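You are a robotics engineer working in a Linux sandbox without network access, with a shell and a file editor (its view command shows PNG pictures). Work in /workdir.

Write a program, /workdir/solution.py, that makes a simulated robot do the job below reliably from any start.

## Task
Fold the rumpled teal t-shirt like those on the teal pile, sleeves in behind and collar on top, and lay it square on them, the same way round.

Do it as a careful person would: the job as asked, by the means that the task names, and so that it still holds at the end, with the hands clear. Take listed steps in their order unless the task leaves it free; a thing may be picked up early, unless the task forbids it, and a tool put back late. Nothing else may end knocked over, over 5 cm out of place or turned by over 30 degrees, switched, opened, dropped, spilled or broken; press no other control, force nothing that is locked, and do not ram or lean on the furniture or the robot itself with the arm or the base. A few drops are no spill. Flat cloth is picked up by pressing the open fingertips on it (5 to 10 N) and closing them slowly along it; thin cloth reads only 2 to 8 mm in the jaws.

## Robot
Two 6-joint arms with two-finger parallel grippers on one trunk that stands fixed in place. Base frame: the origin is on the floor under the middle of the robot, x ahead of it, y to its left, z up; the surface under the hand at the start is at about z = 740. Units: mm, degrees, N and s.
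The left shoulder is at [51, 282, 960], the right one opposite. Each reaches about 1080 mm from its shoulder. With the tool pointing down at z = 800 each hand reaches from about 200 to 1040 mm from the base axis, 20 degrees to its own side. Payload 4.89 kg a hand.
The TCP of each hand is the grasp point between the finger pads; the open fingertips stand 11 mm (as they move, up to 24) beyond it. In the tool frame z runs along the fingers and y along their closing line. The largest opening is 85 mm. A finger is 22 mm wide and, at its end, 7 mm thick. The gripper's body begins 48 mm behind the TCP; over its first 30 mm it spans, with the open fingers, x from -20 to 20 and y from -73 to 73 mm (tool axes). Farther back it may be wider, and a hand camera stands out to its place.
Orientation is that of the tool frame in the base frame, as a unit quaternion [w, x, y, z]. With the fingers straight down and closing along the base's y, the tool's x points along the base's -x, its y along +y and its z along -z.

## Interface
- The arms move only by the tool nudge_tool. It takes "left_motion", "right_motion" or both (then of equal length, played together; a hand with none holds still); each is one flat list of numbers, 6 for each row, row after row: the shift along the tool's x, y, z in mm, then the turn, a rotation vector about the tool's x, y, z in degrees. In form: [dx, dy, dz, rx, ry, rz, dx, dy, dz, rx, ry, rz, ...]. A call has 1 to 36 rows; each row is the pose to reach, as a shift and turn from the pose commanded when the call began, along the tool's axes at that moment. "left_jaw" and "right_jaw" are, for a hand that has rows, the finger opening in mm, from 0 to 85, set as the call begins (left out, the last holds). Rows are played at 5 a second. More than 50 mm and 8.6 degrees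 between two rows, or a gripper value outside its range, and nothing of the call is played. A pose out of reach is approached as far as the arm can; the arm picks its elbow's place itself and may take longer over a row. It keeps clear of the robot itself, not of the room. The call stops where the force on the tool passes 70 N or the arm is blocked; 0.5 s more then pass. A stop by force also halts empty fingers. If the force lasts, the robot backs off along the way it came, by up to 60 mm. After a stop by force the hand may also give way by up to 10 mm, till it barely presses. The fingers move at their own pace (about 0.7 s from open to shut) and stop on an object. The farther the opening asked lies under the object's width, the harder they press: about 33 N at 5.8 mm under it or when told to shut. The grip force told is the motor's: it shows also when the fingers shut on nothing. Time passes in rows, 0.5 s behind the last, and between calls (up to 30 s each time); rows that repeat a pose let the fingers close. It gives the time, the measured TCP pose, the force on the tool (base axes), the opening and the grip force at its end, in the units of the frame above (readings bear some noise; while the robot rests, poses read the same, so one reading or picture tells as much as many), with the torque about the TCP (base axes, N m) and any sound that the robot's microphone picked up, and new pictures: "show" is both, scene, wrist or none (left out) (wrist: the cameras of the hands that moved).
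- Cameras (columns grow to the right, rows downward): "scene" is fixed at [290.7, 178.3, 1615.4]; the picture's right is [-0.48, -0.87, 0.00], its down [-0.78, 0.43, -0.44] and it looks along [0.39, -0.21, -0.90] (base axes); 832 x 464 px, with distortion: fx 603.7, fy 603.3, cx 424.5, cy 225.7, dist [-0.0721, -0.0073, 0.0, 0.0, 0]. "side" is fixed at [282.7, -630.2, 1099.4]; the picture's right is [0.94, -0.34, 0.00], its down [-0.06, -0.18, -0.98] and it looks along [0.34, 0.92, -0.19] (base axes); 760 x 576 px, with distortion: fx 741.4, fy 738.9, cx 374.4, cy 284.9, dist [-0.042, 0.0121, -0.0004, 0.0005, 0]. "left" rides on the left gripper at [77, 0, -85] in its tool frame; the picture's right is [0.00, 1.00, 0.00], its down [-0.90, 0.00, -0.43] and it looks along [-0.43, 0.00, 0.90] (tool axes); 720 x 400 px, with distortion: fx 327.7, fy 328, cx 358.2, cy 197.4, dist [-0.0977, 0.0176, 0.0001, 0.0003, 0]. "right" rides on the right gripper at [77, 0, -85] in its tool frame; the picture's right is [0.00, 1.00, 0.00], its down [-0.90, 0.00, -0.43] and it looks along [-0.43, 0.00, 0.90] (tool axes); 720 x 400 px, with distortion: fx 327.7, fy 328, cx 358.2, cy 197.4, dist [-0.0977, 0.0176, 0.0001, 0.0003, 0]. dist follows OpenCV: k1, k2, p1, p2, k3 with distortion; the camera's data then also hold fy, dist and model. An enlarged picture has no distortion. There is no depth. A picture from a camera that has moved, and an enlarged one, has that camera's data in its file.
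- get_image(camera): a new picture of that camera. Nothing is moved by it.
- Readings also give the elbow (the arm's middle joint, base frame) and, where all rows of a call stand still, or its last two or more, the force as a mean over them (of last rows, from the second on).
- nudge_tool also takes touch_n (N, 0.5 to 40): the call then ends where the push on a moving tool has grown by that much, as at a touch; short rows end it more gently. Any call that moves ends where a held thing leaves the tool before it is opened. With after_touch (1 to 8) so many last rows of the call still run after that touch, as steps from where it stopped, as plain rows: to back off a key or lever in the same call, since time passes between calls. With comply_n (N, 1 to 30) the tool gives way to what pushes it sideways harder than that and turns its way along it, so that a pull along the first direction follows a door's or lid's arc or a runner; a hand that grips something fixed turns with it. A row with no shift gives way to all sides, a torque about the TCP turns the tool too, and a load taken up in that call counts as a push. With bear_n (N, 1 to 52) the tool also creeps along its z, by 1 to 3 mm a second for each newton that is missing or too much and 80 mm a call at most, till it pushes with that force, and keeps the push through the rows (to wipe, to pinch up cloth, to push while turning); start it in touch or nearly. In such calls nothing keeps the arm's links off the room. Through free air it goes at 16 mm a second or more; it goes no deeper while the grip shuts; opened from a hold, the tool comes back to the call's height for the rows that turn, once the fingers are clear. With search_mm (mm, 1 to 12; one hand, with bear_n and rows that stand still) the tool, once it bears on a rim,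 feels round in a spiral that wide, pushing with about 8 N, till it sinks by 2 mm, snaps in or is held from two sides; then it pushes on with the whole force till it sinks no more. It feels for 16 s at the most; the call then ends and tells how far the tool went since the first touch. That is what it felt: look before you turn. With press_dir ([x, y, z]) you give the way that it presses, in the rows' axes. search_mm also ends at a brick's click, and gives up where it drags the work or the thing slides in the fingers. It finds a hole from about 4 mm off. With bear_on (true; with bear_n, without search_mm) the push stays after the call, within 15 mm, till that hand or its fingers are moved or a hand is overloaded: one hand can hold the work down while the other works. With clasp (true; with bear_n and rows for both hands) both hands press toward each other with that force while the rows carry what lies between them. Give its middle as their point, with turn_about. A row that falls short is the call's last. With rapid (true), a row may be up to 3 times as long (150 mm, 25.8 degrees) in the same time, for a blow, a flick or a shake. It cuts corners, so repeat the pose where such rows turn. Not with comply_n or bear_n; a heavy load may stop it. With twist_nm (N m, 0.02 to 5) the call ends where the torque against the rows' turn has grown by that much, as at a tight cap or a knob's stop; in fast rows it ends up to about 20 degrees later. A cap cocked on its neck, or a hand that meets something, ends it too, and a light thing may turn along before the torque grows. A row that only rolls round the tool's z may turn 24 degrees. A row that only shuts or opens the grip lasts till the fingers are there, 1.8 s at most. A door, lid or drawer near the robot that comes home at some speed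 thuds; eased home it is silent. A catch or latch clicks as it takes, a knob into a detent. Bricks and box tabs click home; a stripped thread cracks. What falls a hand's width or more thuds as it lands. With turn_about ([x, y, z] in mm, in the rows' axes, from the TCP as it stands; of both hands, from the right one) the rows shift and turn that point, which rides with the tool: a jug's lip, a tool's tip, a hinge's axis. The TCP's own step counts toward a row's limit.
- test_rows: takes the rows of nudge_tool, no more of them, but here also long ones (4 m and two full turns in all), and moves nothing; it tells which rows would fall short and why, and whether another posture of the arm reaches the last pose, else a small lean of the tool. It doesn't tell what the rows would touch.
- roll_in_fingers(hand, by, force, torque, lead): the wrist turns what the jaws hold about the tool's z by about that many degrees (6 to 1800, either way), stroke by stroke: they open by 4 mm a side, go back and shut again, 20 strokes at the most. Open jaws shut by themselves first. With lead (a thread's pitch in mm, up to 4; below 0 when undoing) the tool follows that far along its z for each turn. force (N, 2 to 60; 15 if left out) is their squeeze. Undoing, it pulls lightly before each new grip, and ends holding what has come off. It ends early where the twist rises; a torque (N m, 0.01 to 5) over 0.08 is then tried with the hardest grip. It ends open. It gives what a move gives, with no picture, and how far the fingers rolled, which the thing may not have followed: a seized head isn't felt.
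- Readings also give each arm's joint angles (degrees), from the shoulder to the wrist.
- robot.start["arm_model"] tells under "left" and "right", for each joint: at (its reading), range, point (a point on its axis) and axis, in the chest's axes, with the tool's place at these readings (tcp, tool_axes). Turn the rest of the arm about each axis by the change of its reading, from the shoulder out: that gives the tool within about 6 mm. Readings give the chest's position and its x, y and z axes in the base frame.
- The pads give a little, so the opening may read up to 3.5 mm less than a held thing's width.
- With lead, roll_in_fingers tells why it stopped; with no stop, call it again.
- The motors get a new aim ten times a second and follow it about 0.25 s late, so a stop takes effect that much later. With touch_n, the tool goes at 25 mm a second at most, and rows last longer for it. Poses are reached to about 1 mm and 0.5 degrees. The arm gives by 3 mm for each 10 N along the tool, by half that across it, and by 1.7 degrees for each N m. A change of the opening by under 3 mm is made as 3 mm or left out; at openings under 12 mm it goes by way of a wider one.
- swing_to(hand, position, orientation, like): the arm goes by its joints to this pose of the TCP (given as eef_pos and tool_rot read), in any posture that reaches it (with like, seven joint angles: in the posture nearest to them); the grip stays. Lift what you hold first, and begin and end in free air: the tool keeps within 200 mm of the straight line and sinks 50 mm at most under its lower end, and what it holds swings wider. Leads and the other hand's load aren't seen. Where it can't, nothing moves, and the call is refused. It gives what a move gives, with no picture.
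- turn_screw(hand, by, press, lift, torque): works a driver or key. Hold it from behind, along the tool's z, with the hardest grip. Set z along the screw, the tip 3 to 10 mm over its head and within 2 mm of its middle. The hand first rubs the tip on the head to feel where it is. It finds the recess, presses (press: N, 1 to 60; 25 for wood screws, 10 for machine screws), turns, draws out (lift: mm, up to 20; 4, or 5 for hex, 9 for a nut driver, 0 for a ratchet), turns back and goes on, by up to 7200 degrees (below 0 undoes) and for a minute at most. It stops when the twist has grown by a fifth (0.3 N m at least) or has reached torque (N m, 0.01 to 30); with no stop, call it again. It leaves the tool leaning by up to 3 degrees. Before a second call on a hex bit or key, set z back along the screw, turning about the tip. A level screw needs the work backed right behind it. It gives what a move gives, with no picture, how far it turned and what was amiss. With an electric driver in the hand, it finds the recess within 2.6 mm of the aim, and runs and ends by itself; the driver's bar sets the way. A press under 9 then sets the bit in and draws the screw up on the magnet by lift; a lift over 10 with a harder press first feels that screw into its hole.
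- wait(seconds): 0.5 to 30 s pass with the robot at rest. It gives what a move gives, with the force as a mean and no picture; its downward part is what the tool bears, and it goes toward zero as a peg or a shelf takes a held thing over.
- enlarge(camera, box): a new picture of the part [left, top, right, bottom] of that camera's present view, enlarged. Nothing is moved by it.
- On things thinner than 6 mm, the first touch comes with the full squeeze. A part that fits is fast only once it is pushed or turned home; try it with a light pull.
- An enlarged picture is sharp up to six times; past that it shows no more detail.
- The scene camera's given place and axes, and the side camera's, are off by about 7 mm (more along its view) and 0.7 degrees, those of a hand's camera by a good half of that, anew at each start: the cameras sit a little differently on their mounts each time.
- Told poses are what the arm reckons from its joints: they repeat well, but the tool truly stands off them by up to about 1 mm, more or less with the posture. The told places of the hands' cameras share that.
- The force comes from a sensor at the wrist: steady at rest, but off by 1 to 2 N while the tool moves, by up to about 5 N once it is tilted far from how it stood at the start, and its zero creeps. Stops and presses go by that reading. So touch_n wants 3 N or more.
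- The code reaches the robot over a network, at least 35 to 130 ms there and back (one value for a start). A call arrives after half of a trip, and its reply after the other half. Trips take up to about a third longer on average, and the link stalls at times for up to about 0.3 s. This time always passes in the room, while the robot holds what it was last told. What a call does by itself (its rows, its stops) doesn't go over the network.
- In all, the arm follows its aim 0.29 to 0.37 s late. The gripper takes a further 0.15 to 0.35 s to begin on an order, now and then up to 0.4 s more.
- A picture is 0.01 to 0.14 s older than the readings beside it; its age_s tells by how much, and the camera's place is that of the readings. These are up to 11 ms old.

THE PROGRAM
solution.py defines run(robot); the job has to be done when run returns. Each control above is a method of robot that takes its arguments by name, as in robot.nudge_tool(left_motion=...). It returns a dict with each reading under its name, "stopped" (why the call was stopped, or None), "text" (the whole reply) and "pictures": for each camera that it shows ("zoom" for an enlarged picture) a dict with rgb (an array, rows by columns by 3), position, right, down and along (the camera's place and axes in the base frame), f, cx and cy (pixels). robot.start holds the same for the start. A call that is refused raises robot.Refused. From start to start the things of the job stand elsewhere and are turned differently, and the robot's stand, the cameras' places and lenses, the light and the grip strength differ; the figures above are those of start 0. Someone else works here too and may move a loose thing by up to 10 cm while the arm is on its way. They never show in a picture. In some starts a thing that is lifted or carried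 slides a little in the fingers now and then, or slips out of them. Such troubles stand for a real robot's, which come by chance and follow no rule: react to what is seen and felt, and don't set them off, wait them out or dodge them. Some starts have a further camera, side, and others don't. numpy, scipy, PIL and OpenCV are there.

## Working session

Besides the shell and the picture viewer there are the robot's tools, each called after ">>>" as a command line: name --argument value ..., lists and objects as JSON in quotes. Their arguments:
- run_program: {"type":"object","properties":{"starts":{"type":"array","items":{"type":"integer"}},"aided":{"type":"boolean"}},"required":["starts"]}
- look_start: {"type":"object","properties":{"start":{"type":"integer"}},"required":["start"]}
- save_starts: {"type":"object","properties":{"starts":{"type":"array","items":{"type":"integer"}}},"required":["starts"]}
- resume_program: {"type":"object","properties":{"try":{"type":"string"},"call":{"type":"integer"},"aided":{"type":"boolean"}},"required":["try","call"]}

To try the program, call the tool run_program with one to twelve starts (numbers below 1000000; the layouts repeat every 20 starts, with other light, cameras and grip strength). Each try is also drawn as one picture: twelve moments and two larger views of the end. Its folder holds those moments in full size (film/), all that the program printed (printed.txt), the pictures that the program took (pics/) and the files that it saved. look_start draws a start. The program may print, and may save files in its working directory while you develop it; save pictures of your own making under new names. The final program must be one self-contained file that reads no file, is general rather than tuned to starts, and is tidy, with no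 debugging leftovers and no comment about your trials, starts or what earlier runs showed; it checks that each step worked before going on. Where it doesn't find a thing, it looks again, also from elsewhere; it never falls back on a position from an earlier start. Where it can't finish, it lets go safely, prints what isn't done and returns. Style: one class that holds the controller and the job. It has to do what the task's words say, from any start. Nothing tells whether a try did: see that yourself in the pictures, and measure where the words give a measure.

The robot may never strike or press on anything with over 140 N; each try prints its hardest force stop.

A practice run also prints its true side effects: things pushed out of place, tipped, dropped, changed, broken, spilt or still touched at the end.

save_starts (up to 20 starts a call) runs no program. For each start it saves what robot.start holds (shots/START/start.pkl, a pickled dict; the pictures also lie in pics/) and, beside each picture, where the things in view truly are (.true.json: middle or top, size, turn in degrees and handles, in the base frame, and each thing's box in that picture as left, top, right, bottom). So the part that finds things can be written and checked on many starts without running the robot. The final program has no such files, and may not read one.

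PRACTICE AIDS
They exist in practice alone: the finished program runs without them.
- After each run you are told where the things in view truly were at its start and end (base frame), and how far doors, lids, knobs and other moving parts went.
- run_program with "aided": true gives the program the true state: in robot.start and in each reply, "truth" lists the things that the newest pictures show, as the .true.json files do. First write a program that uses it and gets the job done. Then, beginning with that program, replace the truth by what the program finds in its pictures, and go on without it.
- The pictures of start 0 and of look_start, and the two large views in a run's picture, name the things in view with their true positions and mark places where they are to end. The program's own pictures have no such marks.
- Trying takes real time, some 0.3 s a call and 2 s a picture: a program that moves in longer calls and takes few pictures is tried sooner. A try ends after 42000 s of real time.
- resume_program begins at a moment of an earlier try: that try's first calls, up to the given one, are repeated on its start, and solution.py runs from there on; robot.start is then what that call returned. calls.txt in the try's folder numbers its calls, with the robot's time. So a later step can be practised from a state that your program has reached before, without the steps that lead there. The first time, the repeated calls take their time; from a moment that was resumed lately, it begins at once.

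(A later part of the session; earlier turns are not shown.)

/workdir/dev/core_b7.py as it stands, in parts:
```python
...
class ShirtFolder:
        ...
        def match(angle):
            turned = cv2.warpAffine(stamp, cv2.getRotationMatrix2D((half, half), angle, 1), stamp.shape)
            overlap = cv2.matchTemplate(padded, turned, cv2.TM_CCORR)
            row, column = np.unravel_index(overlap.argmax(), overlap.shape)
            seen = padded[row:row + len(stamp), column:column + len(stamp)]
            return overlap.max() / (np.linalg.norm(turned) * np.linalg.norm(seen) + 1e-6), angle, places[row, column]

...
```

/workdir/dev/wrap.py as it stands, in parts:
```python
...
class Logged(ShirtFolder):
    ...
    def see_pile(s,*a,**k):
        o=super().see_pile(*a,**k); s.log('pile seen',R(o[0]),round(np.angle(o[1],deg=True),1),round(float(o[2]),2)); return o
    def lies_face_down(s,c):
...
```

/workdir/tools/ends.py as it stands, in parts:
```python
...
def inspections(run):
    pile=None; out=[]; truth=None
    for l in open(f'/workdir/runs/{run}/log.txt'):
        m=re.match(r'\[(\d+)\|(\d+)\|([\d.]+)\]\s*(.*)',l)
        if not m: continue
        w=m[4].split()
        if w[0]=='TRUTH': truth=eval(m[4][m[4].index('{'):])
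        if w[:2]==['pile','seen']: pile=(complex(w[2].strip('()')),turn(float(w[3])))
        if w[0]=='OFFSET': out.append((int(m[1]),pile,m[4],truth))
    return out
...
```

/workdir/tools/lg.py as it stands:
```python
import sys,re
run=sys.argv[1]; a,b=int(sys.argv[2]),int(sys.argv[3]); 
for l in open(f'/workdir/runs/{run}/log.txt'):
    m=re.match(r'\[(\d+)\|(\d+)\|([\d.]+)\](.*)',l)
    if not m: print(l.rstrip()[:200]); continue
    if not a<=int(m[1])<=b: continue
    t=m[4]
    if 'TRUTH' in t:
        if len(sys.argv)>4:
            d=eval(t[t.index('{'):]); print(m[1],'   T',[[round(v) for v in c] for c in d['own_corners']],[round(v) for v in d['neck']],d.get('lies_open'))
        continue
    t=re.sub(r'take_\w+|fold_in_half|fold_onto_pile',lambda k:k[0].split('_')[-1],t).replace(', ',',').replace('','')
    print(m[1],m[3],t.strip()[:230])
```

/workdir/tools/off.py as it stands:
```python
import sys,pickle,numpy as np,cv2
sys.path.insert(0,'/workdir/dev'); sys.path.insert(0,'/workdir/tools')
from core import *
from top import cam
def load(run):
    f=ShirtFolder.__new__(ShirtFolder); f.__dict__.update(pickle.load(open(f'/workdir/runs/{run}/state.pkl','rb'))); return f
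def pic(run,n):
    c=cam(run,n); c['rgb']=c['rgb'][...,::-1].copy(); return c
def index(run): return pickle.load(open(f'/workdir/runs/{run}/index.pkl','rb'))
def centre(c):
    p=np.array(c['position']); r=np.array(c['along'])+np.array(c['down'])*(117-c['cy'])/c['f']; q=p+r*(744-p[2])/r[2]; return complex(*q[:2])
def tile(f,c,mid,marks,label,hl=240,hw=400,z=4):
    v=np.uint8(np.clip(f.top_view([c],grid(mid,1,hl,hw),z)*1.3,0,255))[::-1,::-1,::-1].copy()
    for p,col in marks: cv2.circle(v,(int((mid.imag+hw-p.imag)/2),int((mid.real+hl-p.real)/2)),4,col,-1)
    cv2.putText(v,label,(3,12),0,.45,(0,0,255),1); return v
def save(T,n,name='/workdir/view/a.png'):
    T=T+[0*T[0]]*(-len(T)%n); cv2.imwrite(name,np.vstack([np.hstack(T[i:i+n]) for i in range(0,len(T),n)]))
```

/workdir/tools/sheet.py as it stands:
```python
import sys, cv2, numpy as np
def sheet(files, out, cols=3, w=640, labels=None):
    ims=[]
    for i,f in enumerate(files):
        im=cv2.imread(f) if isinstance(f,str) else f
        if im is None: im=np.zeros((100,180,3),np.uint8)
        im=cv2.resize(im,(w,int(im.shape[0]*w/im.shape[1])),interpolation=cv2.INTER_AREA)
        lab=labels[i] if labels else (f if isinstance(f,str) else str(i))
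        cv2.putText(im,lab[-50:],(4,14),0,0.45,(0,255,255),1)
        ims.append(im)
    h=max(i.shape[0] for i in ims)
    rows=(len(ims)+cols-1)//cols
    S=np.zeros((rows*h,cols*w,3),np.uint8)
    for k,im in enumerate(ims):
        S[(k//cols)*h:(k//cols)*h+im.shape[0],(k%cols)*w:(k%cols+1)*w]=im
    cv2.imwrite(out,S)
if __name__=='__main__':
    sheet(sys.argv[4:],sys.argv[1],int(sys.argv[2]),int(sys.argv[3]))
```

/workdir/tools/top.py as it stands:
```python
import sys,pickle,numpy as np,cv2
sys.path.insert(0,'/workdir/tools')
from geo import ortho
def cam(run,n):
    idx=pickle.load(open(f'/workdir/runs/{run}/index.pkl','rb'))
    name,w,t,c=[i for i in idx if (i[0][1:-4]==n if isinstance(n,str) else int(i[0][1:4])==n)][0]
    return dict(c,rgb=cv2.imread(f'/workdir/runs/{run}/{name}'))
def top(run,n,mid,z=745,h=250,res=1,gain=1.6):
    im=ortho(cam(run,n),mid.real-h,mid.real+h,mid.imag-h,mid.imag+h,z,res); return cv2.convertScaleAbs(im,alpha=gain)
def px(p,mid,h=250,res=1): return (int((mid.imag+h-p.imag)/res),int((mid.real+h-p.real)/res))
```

```bash
cd /workdir; cat > tools/hems2.py <<'E'
import sys,re,glob,numpy as np
def C(s): return complex(s.strip('()'))
for d in sorted(sum((glob.glob('/workdir/runs/'+a) for a in sys.argv[1:]),[])):
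    T=None; M=None; G=[]; taut=None; pre=None
    for l in open(d+'/log.txt'):
        m=re.match(r'\[(\d+)\|(\d+)\|([\d.]+)\]\s*(.*)',l)
        if not m: continue
        t=m[4]; w=t.split()
        if w[0]=='TRUTH': T=eval(t[t.index('{'):])
        elif w[0]=='match': M=(C(w[1]),np.exp(1j*np.radians(float(w[2]))))
        elif w[0]=='grip': G=(G+[w[1]])[-2:]
        elif w[0]=='TAUT': taut=w[1]
        elif t.startswith('half fold'): hf=w; pre=(T,M)
        elif ' L[' in t: H=[eval(x) for x in re.findall(r'[LR](\[[^]]*\])',t)]
        elif t.startswith('STORY w') and pre:
            T0,(P,E)=pre; loc=lambda q:'%d,%d'%(lambda v:(round(v.real),round(v.imag)))((complex(*q[:2])-P)/E)
            L,c=int(hf[6]),int(hf[-1]); 
            print(d[23:],'L',L,'collar',c,'fold',c-L,'pile',hf[8],'| pred hem',2*(c-L)+439,'hem',*[loc(q) for q in T0['own_corners'][:2]],'sl',*[loc(q) for q in T0['own_corners'][2:]],'neck',loc(T0['neck']),'| grip',loc(H[0]),loc(H[1]),w[1],*G,taut); pre=None
E
python3 tools/hems2.py '012_*' '013_*'
cat > tools/close.py <<'E'
"""close.py batch ids: the pictures after the lay"""
import sys,pickle,glob
sys.path.insert(0,'/workdir/tools')
from sheet import sheet
L=[]
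for i in sys.argv[2:]:
    run=f'{sys.argv[1]}_start{i}'; idx=pickle.load(open(f'/workdir/runs/{run}/index.pkl','rb'))
    k=[j for j,x in enumerate(idx) if 'inspect' in x[1]][0]
    L+=[(f'/workdir/runs/{run}/{x[0]}',f'{i} {x[0]}') for x in idx[k:k+4]]
sheet([f for f,_ in L],'/workdir/view/a.png',4,500,[l for _,l in L])
E
python3 tools/close.py 013 141 144 147 154
```

```text
120 L 358 collar 258 fold -100 pile 362 | pred hem 239 hem 157,234 160,-165 sl 66,-192 60,189 neck 237,7 | grip 172,-144 -71,-144 w9.5/9.9 (193+180j) (207-156j) 346
121 L 341 collar 225 fold -116 pile 350 | pred hem 207 hem 119,203 48,-208 sl 89,-218 116,243 neck 228,12 | grip 173,-138 -87,-138 w6.1/8.0 (182+192j) (175-192j) 423
122 L 362 collar 261 fold -101 pile 354 | pred hem 237 hem 110,188 176,-216 sl 63,-208 55,189 neck 246,4 | grip 166,-141 -70,-140 w6.6/7.3 (192+192j) (198-192j) 385
123 L 351 collar 242 fold -109 pile 358 | pred hem 221 hem 169,217 203,-176 sl 71,-186 43,168 neck 226,-6 | grip 171,-142 -78,-141 w12.0/7.9 (185+172j) (209-148j) 345
124 L 377 collar 259 fold -118 pile 366 | pred hem 203 hem 100,204 157,-177 sl 52,-192 69,201 neck 239,0 | grip 134,-144 -89,-143 w8.8/7.3 (193+192j) (191-192j) 407
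125 L 354 collar 260 fold -94 pile 362 | pred hem 251 hem 137,200 204,-220 sl 76,-209 71,244 neck 237,6 | grip 181,-144 -66,-144 w7.6/7.6 (207+192j) (201-188j) 388
126 L 337 collar 238 fold -99 pile 354 | pred hem 241 hem 87,206 127,-146 sl 58,-202 46,272 neck 220,-2 | grip 193,-140 -70,-142 w7.6/14.4 (194+160j) (185-192j) 378
127 L 343 collar 256 fold -87 pile 358 | pred hem 265 hem 134,172 140,-212 sl 63,-171 41,261 neck 237,11 | grip 201,-143 -56,-145 w7.3/11.2 (204+136j) (206-160j) 356
128 L 374 collar 262 fold -112 pile 360 | pred hem 215 hem 128,264 121,-174 sl 77,-190 62,236 neck 248,4 | grip 143,-140 -82,-141 w8.1/8.7 (197+168j) (196-192j) 370
133 L 375 collar 256 fold -119 pile 358 | pred hem 201 hem 147,263 155,-198 sl 98,-244 81,197 neck 243,5 | grip 134,-142 -90,-142 w7.2/7.2 (187+172j) (188-168j) 379
137 L 345 collar 238 fold -107 pile 356 | pred hem 225 hem 90,237 105,-158 sl 65,-204 45,219 neck 220,12 | grip 176,-141 -79,-141 w5.9/9.0 (193+188j) (194-192j) 402
140 L 361 collar 255 fold -106 pile 348 | pred hem 227 hem 77,250 151,-165 sl 76,-210 45,229 neck 242,3 | grip 163,-138 -77,-138 w8.5/7.0 (189+192j) (193-192j) 394
141 L 341 collar 226 fold -115 pile 356 | pred hem 209 hem 93,247 98,-156 sl 49,-169 53,191 neck 234,4 | grip 146,-141 -86,-139 w6.9/6.9 (187+188j) (195-192j) 385
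143 L 339 collar 233 fold -106 pile 352 | pred hem 227 hem 74,208 72,-176 sl 113,-244 131,233 neck 225,18 | grip 163,-136 -77,-138 w6.5/7.8 (175+192j) (169-192j) 437
144 L 364 collar 254 fold -110 pile 360 | pred hem 219 hem 107,156 141,-169 sl 66,-207 2,171 neck 236,13 | grip 157,-142 -79,-142 w8.4/7.8 (204+136j) (195-192j) 357
145 L 354 collar 255 fold -99 pile 356 | pred hem 241 hem 112,197 134,-162 sl 77,-245 47,184 neck 239,11 | grip 176,-141 -70,-140 w6.8/6.5 (194+192j) (195-192j) 392
146 L 372 collar 244 fold -128 pile 360 | pred hem 183 hem 118,216 116,-227 sl 96,-243 77,249 neck 223,20 | grip 120,-143 -99,-143 w8.0/7.0 (188+168j) (183-192j) 408
147 L 345 collar 254 fold -91 pile 354 | pred hem 257 hem 127,131 162,-242 sl 96,-211 4,157 neck 243,19 | grip 194,-138 -61,-139 w6.7/6.7 (206+128j) (207-192j) 342
148 L 367 collar 259 fold -108 pile 358 | pred hem 223 hem 98,223 126,-205 sl 82,-175 49,199 neck 245,12 | grip 160,-139 -78,-142 w8.8/10.1 (200+192j) (198-192j) 392
150 L 374 collar 233 fold -141 pile 352 | pred hem 157 hem 134,172 82,-233 sl 112,-240 138,198 neck 227,10 | grip 107,-137 -112,-138 w7.1/7.7 (181+192j) (158-192j) 438
154 L 373 collar 239 fold -134 pile 364 | pred hem 171 hem 112,171 121,-204 sl 78,-219 94,165 neck 217,1 | grip 114,-144 -105,-143 w8.1/6.7 (179+188j) (180-184j) 394
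156 L 366 collar 251 fold -115 pile 354 | pred hem 209 hem 104,202 141,-243 sl 90,-236 77,198 neck 236,27 | grip 145,-138 -86,-139 w8.4/9.3 (193+160j) (179-188j) 414
```

View /workdir/view/a.png

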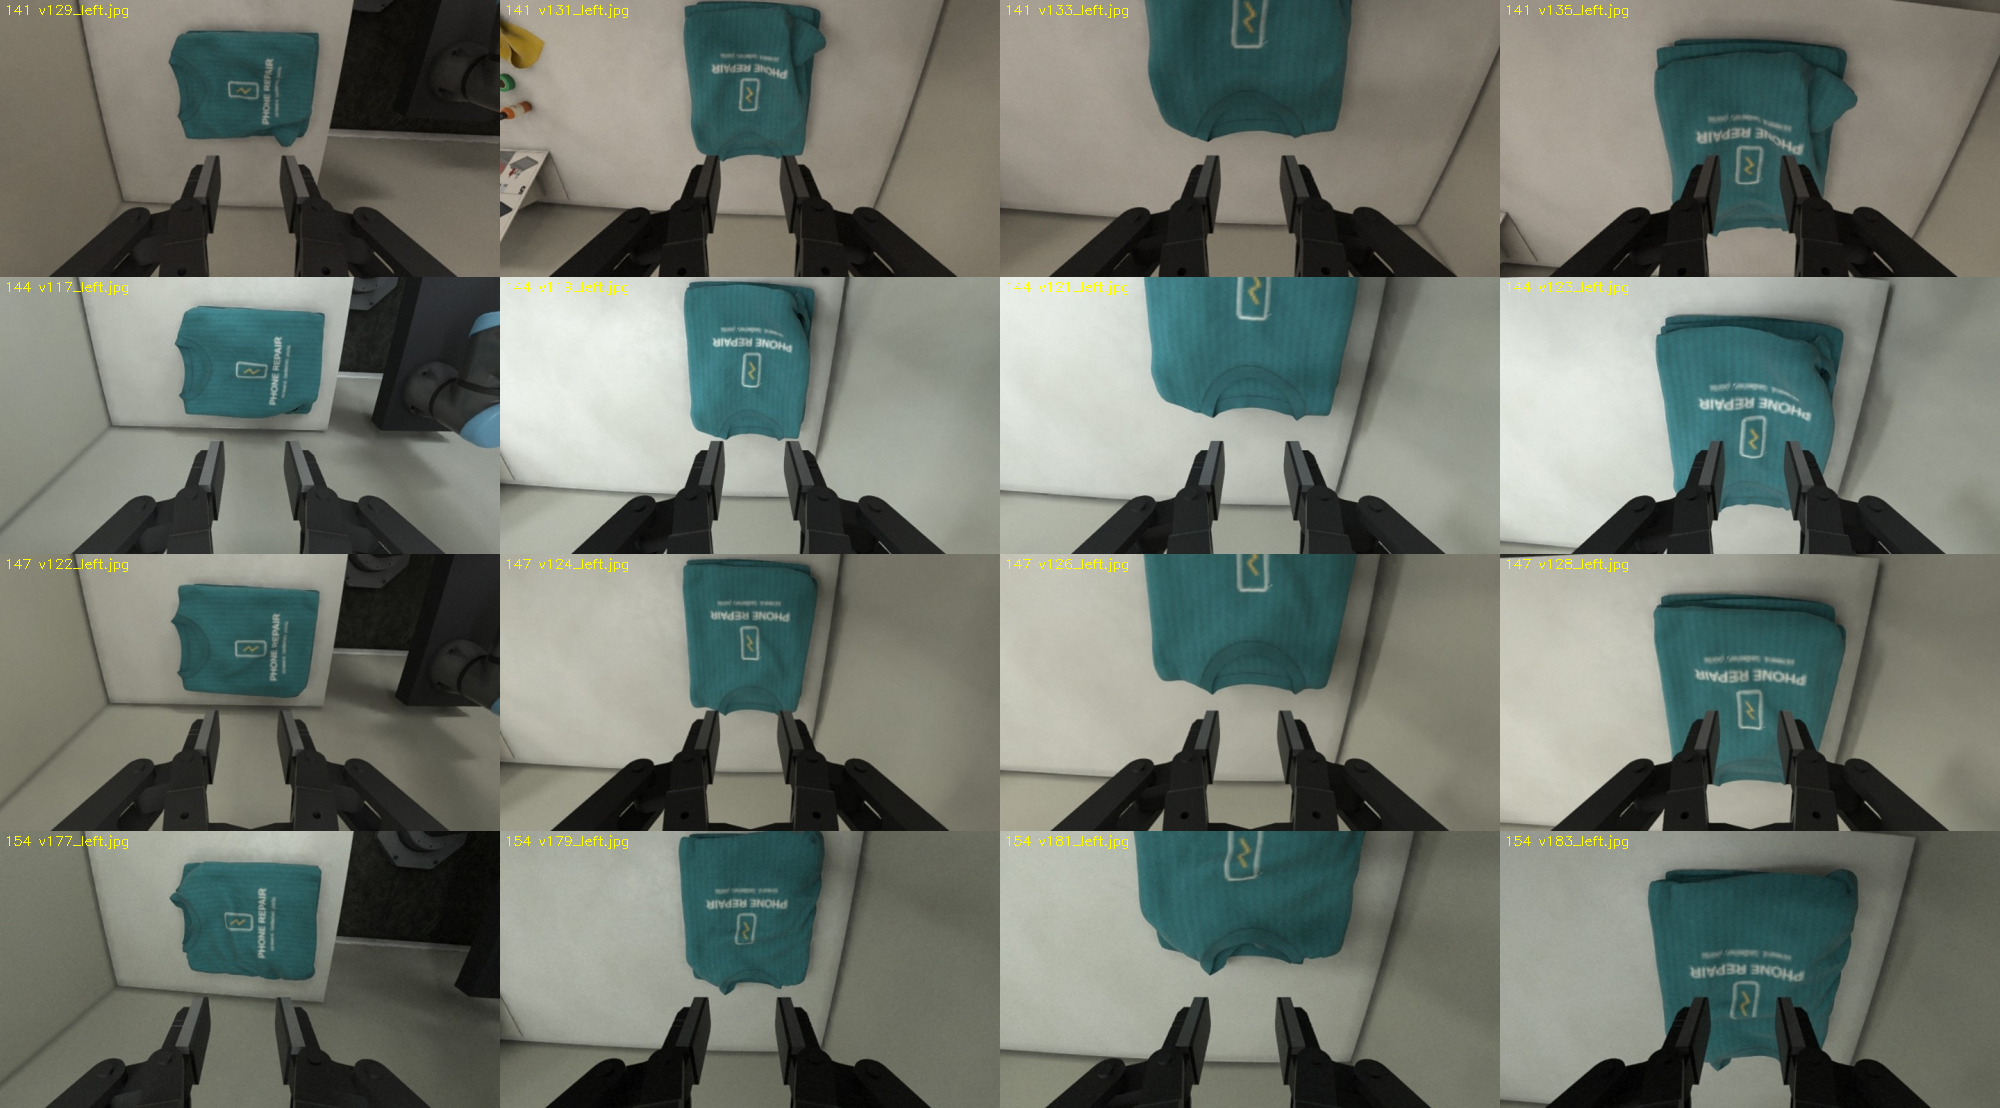

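```bash
cd /workdir; cat > tools/profile.py <<'E'
"""profile.py cam what batch ids: crops round the pile; what = end|hang"""
import sys,glob,re
sys.path.insert(0,'/workdir/tools')
from off import *
T=[]
for i in sys.argv[4:]:
    run=f'{sys.argv[3]}_start{i}'; idx=index(run); f=load(run)
    k=[j for j,x in enumerate(idx) if 'inspect' in x[1]][0]
    c=[x for x in idx[:k] if sys.argv[1] in x[0]]
    if not c: continue
    P=[complex(l.split()[3].strip('()')) for l in open(f'/workdir/runs/{run}/log.txt') if 'pile seen' in l and int(l[1:l.index('|')])<int(idx[k][0][1:4])][-1]
    for x in (c[-1:] if sys.argv[2]=='end' else c[-3:-2]):
        im=cv2.imread(f'/workdir/runs/{run}/{x[0]}'); q=x[3]; z=800 if sys.argv[2]=='end' else 1050
        r=np.array([P.real,P.imag-(0 if z==800 else 140),z])-q['position']; dd=r@q['along']; u=q['cx']+q['f']*(r@q['right'])/dd; v=q['cy']+q['f']*(r@q['down'])/dd; s=q['f']/dd
        W,H=(260,110) if z==800 else (280,300)
        k=600/(2*W*s) if z==800 else 450/(2*W*s); M=np.array([[k,0,-(u-W*s)*k],[0,k,-(v-H*s)*k]]); o=cv2.warpAffine(im,M,(int(round(2*W*s*k)),int(round(2*H*s*k))),flags=cv2.INTER_CUBIC)
        o=np.uint8(np.clip(o*1.4,0,255)); cv2.putText(o,i,(3,14),0,.5,(0,0,255),1); T.append(o)
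save(T,3 if sys.argv[2]=='end' else 4)
E
python3 tools/profile.py side end 013 140 141 143 144 145 146 147 148 150 154 156; grep -B3 "half fold" runs/013_start147/log.txt | grep TRUTH | cut -c1-400;  grep TRUTH runs/013_start147/log.txt | tail -8 | cut -c1-420
```

```text
[99|6099|161.2]    TRUTH {'centre': [709.0, -24.0, 751.0], 'corners': [[959.0, 33.0, 750.0], [595.0, 165.0, 746.0], [455.0, -105.0, 752.0], [901.0, -226.0, 746.0]], 'top_z': 786.0, 'own_corners': [[581.0, 68.0, 745.0], [955.0, 15.0, 748.0], [909.0, -39.0, 749.0], [530.0, -46.0, 755.0]], 'lies_open': 0.42, 'neck': [714.0, 154.0, 742.0]}
[102|6206|163.5]    TRUTH {'centre': [709.0, -24.0, 751.0], 'corners': [[958.0, 37.0, 748.0], [576.0, 158.0, 745.0], [455.0, -105.0, 752.0], [901.0, -226.0, 746.0]], 'top_z': 785.0, 'own_corners': [[582.0, 67.0, 744.0], [954.0, 18.0, 747.0], [909.0, -39.0, 749.0], [530.0, -47.0, 755.0]], 'lies_open': 0.42, 'neck': [717.0, 155.0, 742.0]}
[110|6313|173.3]    TRUTH {'centre': [709.0, -25.0, 750.0], 'corners': [[933.0, 84.0, 746.0], [575.0, 157.0, 745.0], [457.0, -109.0, 752.0], [900.0, -227.0, 758.0]], 'top_z': 785.0, 'own_corners': [[582.0, 67.0, 744.0], [954.0, 18.0, 747.0], [909.0, -39.0, 749.0], [532.0, -49.0, 755.0]], 'lies_open': 0.42, 'neck': [717.0, 155.0, 742.0]}
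[111|6506|176.5]    TRUTH {'centre': [727.0, -29.0, 752.0], 'corners': [[940.0, 34.0, 744.0], [607.0, 149.0, 744.0], [492.0, -119.0, 752.0], [867.0, -217.0, 745.0]], 'top_z': 784.0, 'own_corners': [[612.0, 61.0, 742.0], [929.0, 35.0, 747.0], [889.0, -34.0, 749.0], [565.0, -58.0, 755.0]], 'lies_open': 0.37, 'neck': [756.0, 147.0, 742.0]}
[112|6719|180.4]    TRUTH {'centre': [662.0, 238.0, 1114.0], 'corners': [[866.0, 241.0, 1211.0], [866.0, 241.0, 1211.0], [504.0, 258.0, 950.0], [512.0, 199.0, 1198.0]], 'top_z': 1292.0, 'own_corners': [[798.0, 202.0, 943.0], [774.0, 228.0, 1176.0], [750.0, 207.0, 1100.0], [675.0, 237.0, 798.0]], 'lies_open': 0.08, 'neck': [841.0, 237.0, 1137.0]}
[113|6722|180.4]    TRUTH {'centre': [663.0, 238.0, 1114.0], 'corners': [[866.0, 241.0, 1211.0], [866.0, 241.0, 1211.0], [504.0, 259.0, 950.0], [512.0, 199.0, 1198.0]], 'top_z': 1292.0, 'own_corners': [[798.0, 204.0, 943.0], [774.0, 228.0, 1176.0], [751.0, 208.0, 1100.0], [676.0, 241.0, 798.0]], 'lies_open': 0.08, 'neck': [842.0, 238.0, 1137.0]}
[114|6727|180.4]    TRUTH {'centre': [663.0, 240.0, 1114.0], 'corners': [[866.0, 242.0, 1211.0], [866.0, 242.0, 1211.0], [504.0, 263.0, 950.0], [513.0, 199.0, 1198.0]], 'top_z': 1292.0, 'own_corners': [[798.0, 208.0, 942.0], [774.0, 228.0, 1176.0], [750.0, 208.0, 1100.0], [676.0, 250.0, 798.0]], 'lies_open': 0.07, 'neck': [842.0, 240.0, 1137.0]}
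[115|6889|185.1]    TRUTH {'centre': [641.0, 384.0, 794.0], 'corners': [[820.0, 515.0, 790.0], [500.0, 520.0, 803.0], [484.0, 261.0, 823.0], [808.0, 256.0, 815.0]], 'top_z': 832.0, 'own_corners': [[784.0, 427.0, 781.0], [747.0, 364.0, 785.0], [723.0, 431.0, 795.0], [659.0, 316.0, 780.0]], 'lies_open': 0.27, 'neck': [822.0, 397.0, 781.0]}
```

View /workdir/view/a.png

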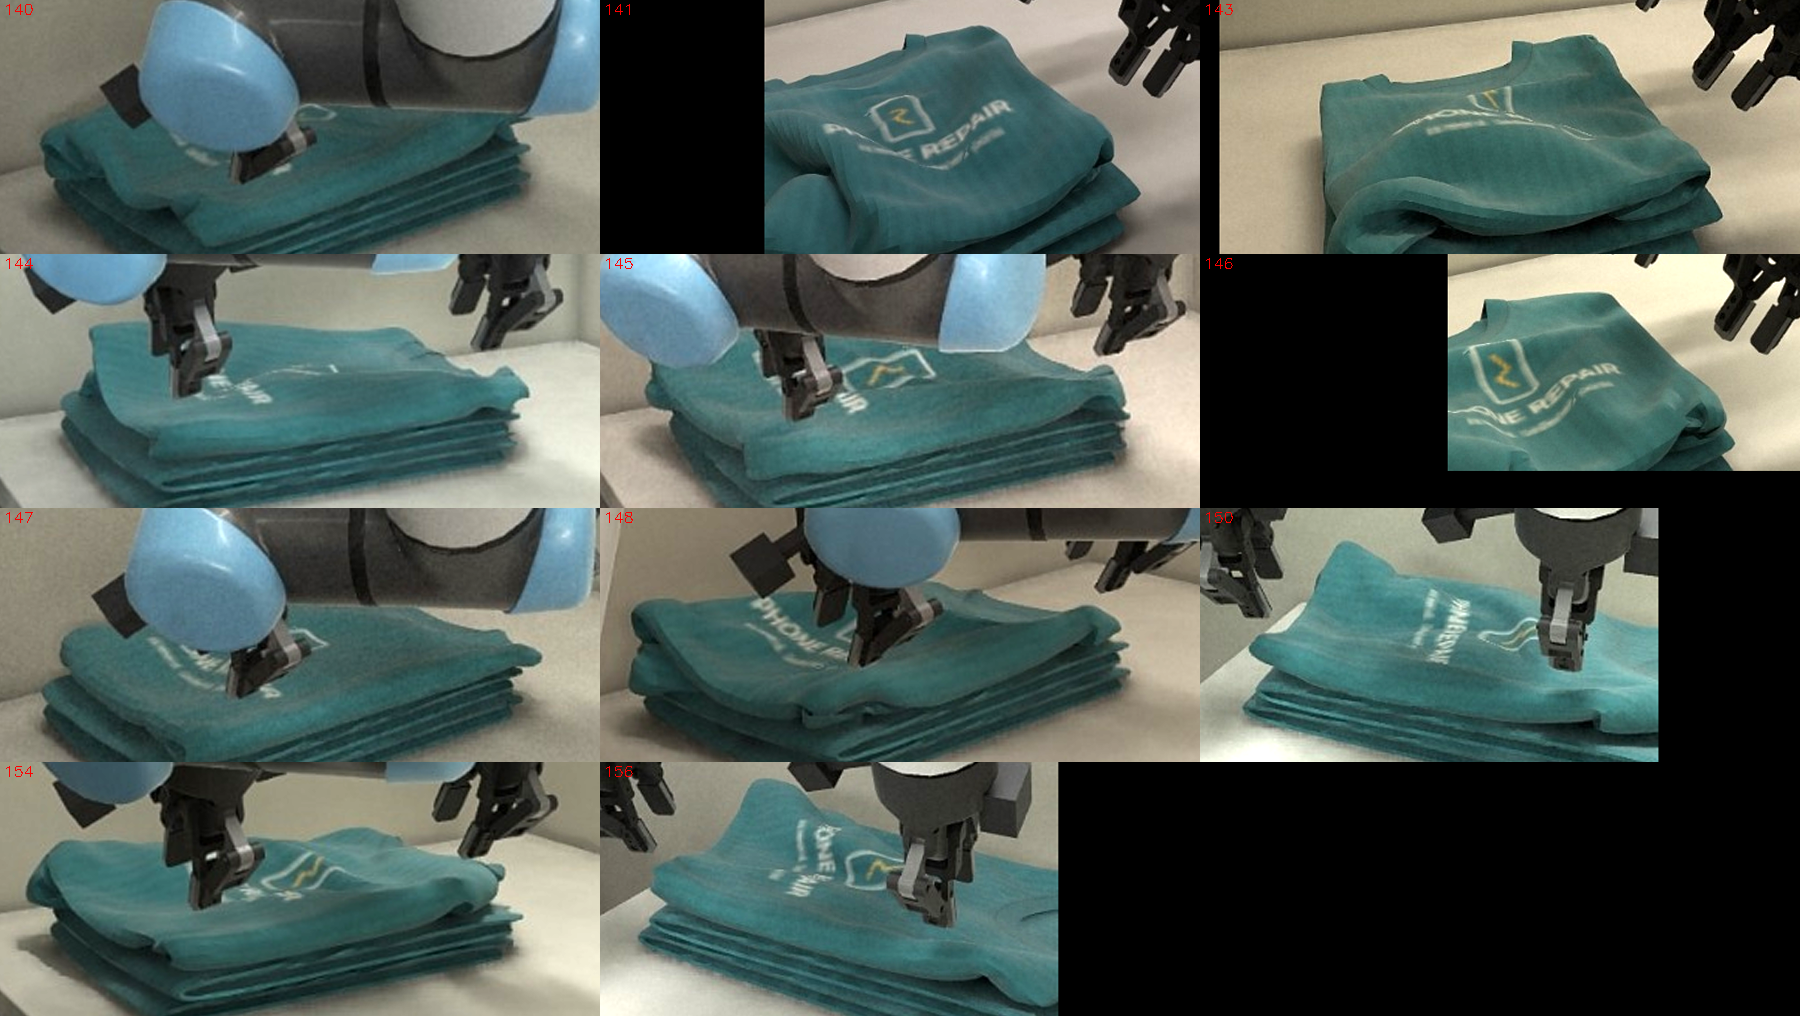

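```bash
cd /workdir; grep -n -i "def pat\|press\|smooth\|stroke" dev/batch*.py dev/core_b*.py | grep -v "Presses open" | cut -c1-200 | head -20; sed -n 1,80p dev/batch5.py | cut -c1-220
```

```text
dev/batch3.py:2:VAR={0:dict(split=1),5:dict(long=1),7:dict(left=1),8:dict(left=1,lean=(34,45),split=1),2:{},10:{},17:dict(split=1),14:dict(drag='y'),13:dict(drag='press'),6:dict(drag='x'),3:dict(drag=
dev/batch4.py:3:     14:dict(drag='y'),13:dict(drag='press',wide=1),6:dict(drag='x',over=1),3:dict(drag='y'),1:dict(drag='x')}
dev/core_b2.py:88:def patches(mask, least_area):
dev/core_b3.py:92:def patches(mask, least_area):
dev/core_b4.py:91:def patches(mask, least_area):
dev/core_b5.py:99:def patches(mask, least_area):
dev/core_b6.py:102:def patches(mask, least_area):
dev/core_b7.py:105:def patches(mask, least_area):
from wrap import *
VAR={0:dict(),1:dict(),2:dict(hold=20),3:dict(),5:dict(hold=20),6:dict(hold=20),7:dict(left=1),8:dict(),10:dict(),13:dict(hold=20),14:dict(),17:dict(hold=20)}
class F(Logged):
    def side_grips(s,length):
        g=super().side_grips(length); g[s.eye]+=s.V.get('hold',0); return g
    def close_views(s):
        h=s.pile_heading
        try:
            for along in (110,-110): s.look(s.pile+along*h,h,380)
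        except RuntimeError as t: s.log(t)
    def inspect(s):
        o=super().inspect(); s.close_views(); s.tell('t%d'%s.reading['t'])
        if o: s.tell('faults:'+','.join(x.split()[1] for x in o))
        return o or ['again']
    def note(s,t):
        super().note(t)
        if t=='again': s.setbacks-=1
    def do_job(s):
        s.setbacks=s.V.get('left',0); super().do_job()
def run(robot):
    F.V=dict(VAR.get(start_number()%20,VAR[0]))
    drive(robot,F,10000)
```

```bash
cd /workdir; python3 tools/lg.py 013_start154 44 75 T | cut -c1-220; cat tools/halves.py
```

```text
44 77.2 attempt/lay_out/release L[978,220,956] F[1,0,0] w45.1 R[1012,-225,892] F[-1,0,0] w3.1
44    T [[1087, 194, 755], [959, -29, 746], [1006, -224, 857], [710, 128, 751]] [855, -218, 742] 0.4
45 79.0 attempt/lay_out/see_end/view_end L[633,4,1238] F[1,0,0] w40.0 R[1012,-225,892] F[0,0,0] w3.1
45    T [[1087, 194, 755], [959, -29, 746], [1006, -224, 858], [710, 128, 751]] [855, -218, 742] 0.4
45 79.0 end (712+152j) expected (714-10j)
46 80.6 attempt/lay_out/second/corners L[711,151,994] F[0,0,-1] w40.0 R[1012,-225,892] F[-1,-1,0] w3.1
46    T [[1087, 194, 755], [959, -29, 746], [1006, -224, 857], [710, 128, 751]] [855, -218, 742] 0.4
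46 80.6 corner (710+150j) -38
47 81.7 attempt/lay_out/second/corners/pinch L[725,139,832] F[0,0,0] w40.0 R[1012,-225,893] F[-2,0,0] w3.1
47    T [[1087, 194, 755], [959, -29, 746], [1006, -224, 858], [710, 128, 751]] [855, -218, 742] 0.4
48 83.0 attempt/lay_out/second/corners/pinch L[725,137,764] F[-1,1,7] w40.3 R[1011,-225,892] F[-1,-1,0] w3.1
48    T [[1087, 194, 755], [959, -29, 746], [1006, -224, 858], [708, 127, 741]] [855, -218, 742] 0.4
49 88.7 attempt/lay_out/second/corners/pinch/shift L[726,138,766] F[0,-1,10] w4.5 R[1011,-225,892] F[-1,-1,0] w3.1
49    T [[1087, 194, 755], [959, -29, 746], [1006, -224, 858], [718, 141, 741]] [855, -217, 742] 0.4
49 88.7 plan (644-12j) 1
50 92.4 attempt/lay_out/pull_taut L[570,213,1456] F[0,-1,-1] w3.9 R[580,-240,1460] F[-1,0,0] w3.1
50    T [[511, 216, 890], [578, -236, 907], [574, -238, 1427], [568, 208, 1430]] [518, -29, 1190] 0.17
51 93.3 attempt/lay_out/pull_taut L[569,238,1458] F[1,-2,-1] w3.9 R[579,-266,1459] F[-1,0,-1] w3.1
51    T [[580, 227, 887], [631, -234, 906], [572, -264, 1426], [567, 233, 1432]] [510, -28, 1214] 0.18
52 94.2 attempt/lay_out/pull_taut L[567,263,1460] F[1,-1,-1] w3.9 R[580,-290,1460] F[-1,0,0] w3.1
52    T [[563, 224, 892], [645, -233, 911], [573, -289, 1426], [565, 258, 1434]] [521, -26, 1233] 0.19
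53 95.1 attempt/lay_out/pull_taut L[568,289,1459] F[0,-1,0] w4.5 R[581,-315,1459] F[-1,0,-1] w3.1
53    T [[567, 223, 896], [611, -236, 916], [573, -314, 1426], [566, 285, 1433]] [538, -25, 1256] 0.17
54 96.1 attempt/lay_out/pull_taut L[567,312,1459] F[0,-1,0] w4.5 R[582,-340,1458] F[0,1,0] w3.1
54    T [[575, 220, 907], [617, -235, 926], [574, -340, 1425], [565, 309, 1433]] [584, -25, 1276] 0.12
55 97.1 attempt/lay_out/pull_taut L[567,338,1459] F[0,-4,-1] w4.5 R[581,-364,1459] F[-1,3,-1] w3.1
55    T [[572, 217, 926], [618, -234, 943], [574, -364, 1426], [564, 335, 1433]] [581, -22, 1312] 0.1
55 97.1 TAUT 703 ['right','left']
56    T [[571, 217, 928], [619, -235, 945], [573, -364, 1426], [563, 335, 1434]] [582, -22, 1314] 0.1
57    T [[573, 214, 928], [617, -236, 947], [573, -364, 1426], [563, 335, 1434]] [584, -22, 1313] 0.1
58 100.7 attempt/lay_out/lay L[998,216,888] F[0,0,0] w3.9 R[1009,-227,890] F[-1,-2,0] w3.1
58    T [[580, 211, 743], [620, -227, 742], [1004, -226, 855], [997, 212, 863]] [937, -18, 746] 0.65
59    T [[580, 211, 743], [620, -227, 742], [1004, -226, 856], [997, 212, 863]] [937, -18, 746] 0.65
61 102.8 attempt/lay_out/release L[998,216,889] F[0,1,0] w3.9 R[986,-231,956] F[-1,0,1] w45.1
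61    T [[580, 211, 743], [620, -227, 742], [1019, -297, 747], [997, 212, 863]] [937, -18, 746] 0.68
62 104.7 attempt/lay_out/see_end/view_end L[998,216,889] F[1,-1,0] w3.9 R[632,-27,1238] F[-1,-1,0] w40.0
62 104.7 end (581+211j) expected (714-10j)
62 104.7 hem {'left': (583+215j),'right': (623-237j)}
63 106.8 attempt/lay_out/release L[977,220,955] F[0,0,0] w45.1 R[632,-27,1238] F[-2,-1,0] w40.0
63    T [[580, 211, 743], [620, -227, 742], [1019, -297, 747], [972, 228, 753]] [938, -18, 746] 0.69
64 108.7 attempt/lay_out/corners L[581,215,995] F[0,0,0] w40.3 R[622,-236,993] F[-1,-1,1] w40.0
64 108.7 corner (575+207j) -35
64 108.7 corner (621-235j) 48
65 109.8 attempt/lay_out/corners/pinch L[590,196,833] F[0,0,-1] w40.3 R[633,-220,832] F[-1,-1,0] w40.0
66 111.1 attempt/lay_out/corners/pinch L[591,197,764] F[-1,-1,7] w40.3 R[634,-221,765] F[-1,0,9] w40.9
66    T [[579, 199, 747], [615, -226, 741], [1019, -297, 747], [972, 228, 753]] [938, -18, 746] 0.69
67 112.8 attempt/lay_out/corners/pinch/shift L[594,185,765] F[2,1,9] w4.8 R[634,-208,767] F[0,-1,14] w2.5
67    T [[584, 190, 753], [619, -218, 741], [1014, -297, 747], [966, 226, 753]] [936, -19, 746] 0.66
67 112.8 plan (644-12j) 1
68 116.1 attempt/lay_out/pull_taut L[574,173,1454] F[0,0,-1] w4.8 R[582,-203,1454] F[0,0,1] w2.0
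68    T [[565, 169, 1440], [582, -167, 1409], [562, -203, 865], [621, 175, 908]] [594, 30, 783] 0.11
69 117.2 attempt/lay_out/pull_taut L[569,197,1460] F[0,-1,-1] w4.8 R[578,-224,1460] F[-1,1,0] w2.0
69    T [[561, 194, 1446], [578, -184, 1422], [568, -210, 871], [653, 190, 916]] [597, 35, 792] 0.11
70 118.2 attempt/lay_out/pull_taut L[570,222,1458] F[0,0,-2] w4.8 R[580,-249,1459] F[0,0,0] w0.0 stopped in row 1 (right hand): the held thing left the tool; the commanded pose is now the measured one
70    T [[561, 219, 1444], [553, 231, 1024], [576, 146, 748], [609, 291, 915]] [540, 251, 774] 0.07
70 118.2 TROUBLE stopped in row 1 (right hand): the held thing left the tool; the commanded pose is now the measured one
71    T [[561, 219, 1444], [548, 249, 1023], [563, 188, 742], [612, 308, 917]] [542, 265, 777] 0.07
72    T [[561, 219, 1444], [549, 274, 1025], [540, 246, 743], [617, 341, 922]] [548, 308, 779] 0.07
73 120.4 attempt/release L[570,222,1458] F[0,1,-2] w4.8 R[568,-253,1497] F[0,0,0] w44.8  | right hand out of reach,approached as far as the arm can: row 3 (row 3: joint 3 at its end (1 is at the shoulder); short by 30.0 
73    T [[561, 219, 1443], [539, 181, 1015], [532, 190, 694], [569, 246, 911]] [560, 241, 768] 0.08
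73 120.4 STORY tail
73 120.4 plan (1012+228j) 46
74 123.8 attempt/tail L[583,-220,1570] F[0,0,-4] w4.8 R[390,-440,1159] F[0,-1,0] w44.8
74    T [[581, -234, 1561], [542, -230, 1159], [576, -225, 823], [618, -187, 1048]] [622, -181, 906] 0.07
75 126.8 attempt/tail L[1012,226,1216] F[1,-1,-1] w4.5 R[390,-440,1159] F[-1,-1,0] w44.8
75    T [[1014, 222, 1200], [919, 126, 818], [784, -119, 745], [1013, 135, 741]] [815, 29, 742] 0.2
"""halves.py kind runs : top views in the lettering's frame (kind: top or half)"""
import sys,glob,re
sys.path.insert(0,'/workdir/tools')
from off import *
def C(s): return complex(s.strip('()'))
T=[]; kind=sys.argv[1]
for d in sorted(sum((glob.glob('/workdir/runs/'+a) for a in sys.argv[2:]),[])):
    run=d.split('/')[-1]; f=load(run); truth=None
    for l in open(d+'/log.txt'):
        m=re.match(r'\[(\d+)\|(\d+)\|([\d.]+)\]\s*(.*)',l)
        if not m: continue
        t=m[4]; w=t.split()
        if w[0]=='TRUTH': truth=eval(t[t.index('{'):])
        elif w[0]=='match': frame=(C(w[1]),turn(float(w[2])))
        elif w[0]=='fit': frame=(C(w[2]),turn(float(w[3])))
        elif t.startswith('half fold' if kind=='half' else 'top edge'):
            c=pic(run,int(m[1])); c['position']=np.array(c['position']); c['rgb']=c['rgb'][:FINGER_ROW]
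            e=f.eye_error*unit(1j*complex(*np.array(c['right'])[:2])); c['position']-=[e.real,e.imag,0]
            v=f.top_view([c],grid(frame[0]+50*frame[1],frame[1],230,320),4); v=np.uint8(np.clip(v*1.5,0,255))[::-1,::-1,::-1].copy(); k=.72; v=cv2.resize(v,None,fx=2*k,fy=2*k,interpolation=cv2.INTER_CUBIC)
            P=lambda z:(int((320-z.imag)*k),int((280-z.real)*k))
            cv2.rectangle(v,P(255+143j),P(-105-143j),(0,0,255),1)
            if kind=='half':
                L=float(w[w.index('length')+1]); col=float(w[-1]); mid=col-L/2
                for g in (min(HEM_HOLD-1.5*L,L/2-45),28-L/2): cv2.circle(v,P(mid+g-138j),4,(255,0,255),-1)
            if truth:
                for q,col in zip(truth['own_corners'],((255,0,0),(255,0,0),(0,255,255),(0,255,255))): cv2.circle(v,P((complex(*q[:2])-frame[0])/frame[1]),3,col,-1)
            cv2.putText(v,run+' '+m[1]+(' L%d c%d'%(L,float(w[-1])) if kind=='half' else ''),(3,14),0,.5,(0,0,255),1); T.append(v)
save(T,4)
```

```bash
cd /workdir; sed -i 's/for g in (min(HEM_HOLD-1.5\*L,L\/2-45),28-L\/2)/for g in (L\/2-np.clip(2*L-col-HEM_HOLD,50,125),28-L\/2)/' tools/halves.py; python3 tools/halves.py half '013_*'; cp view/a.png view/b.png; python3 tools/halves.py top '013_*'
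```

```text
(no output)
```

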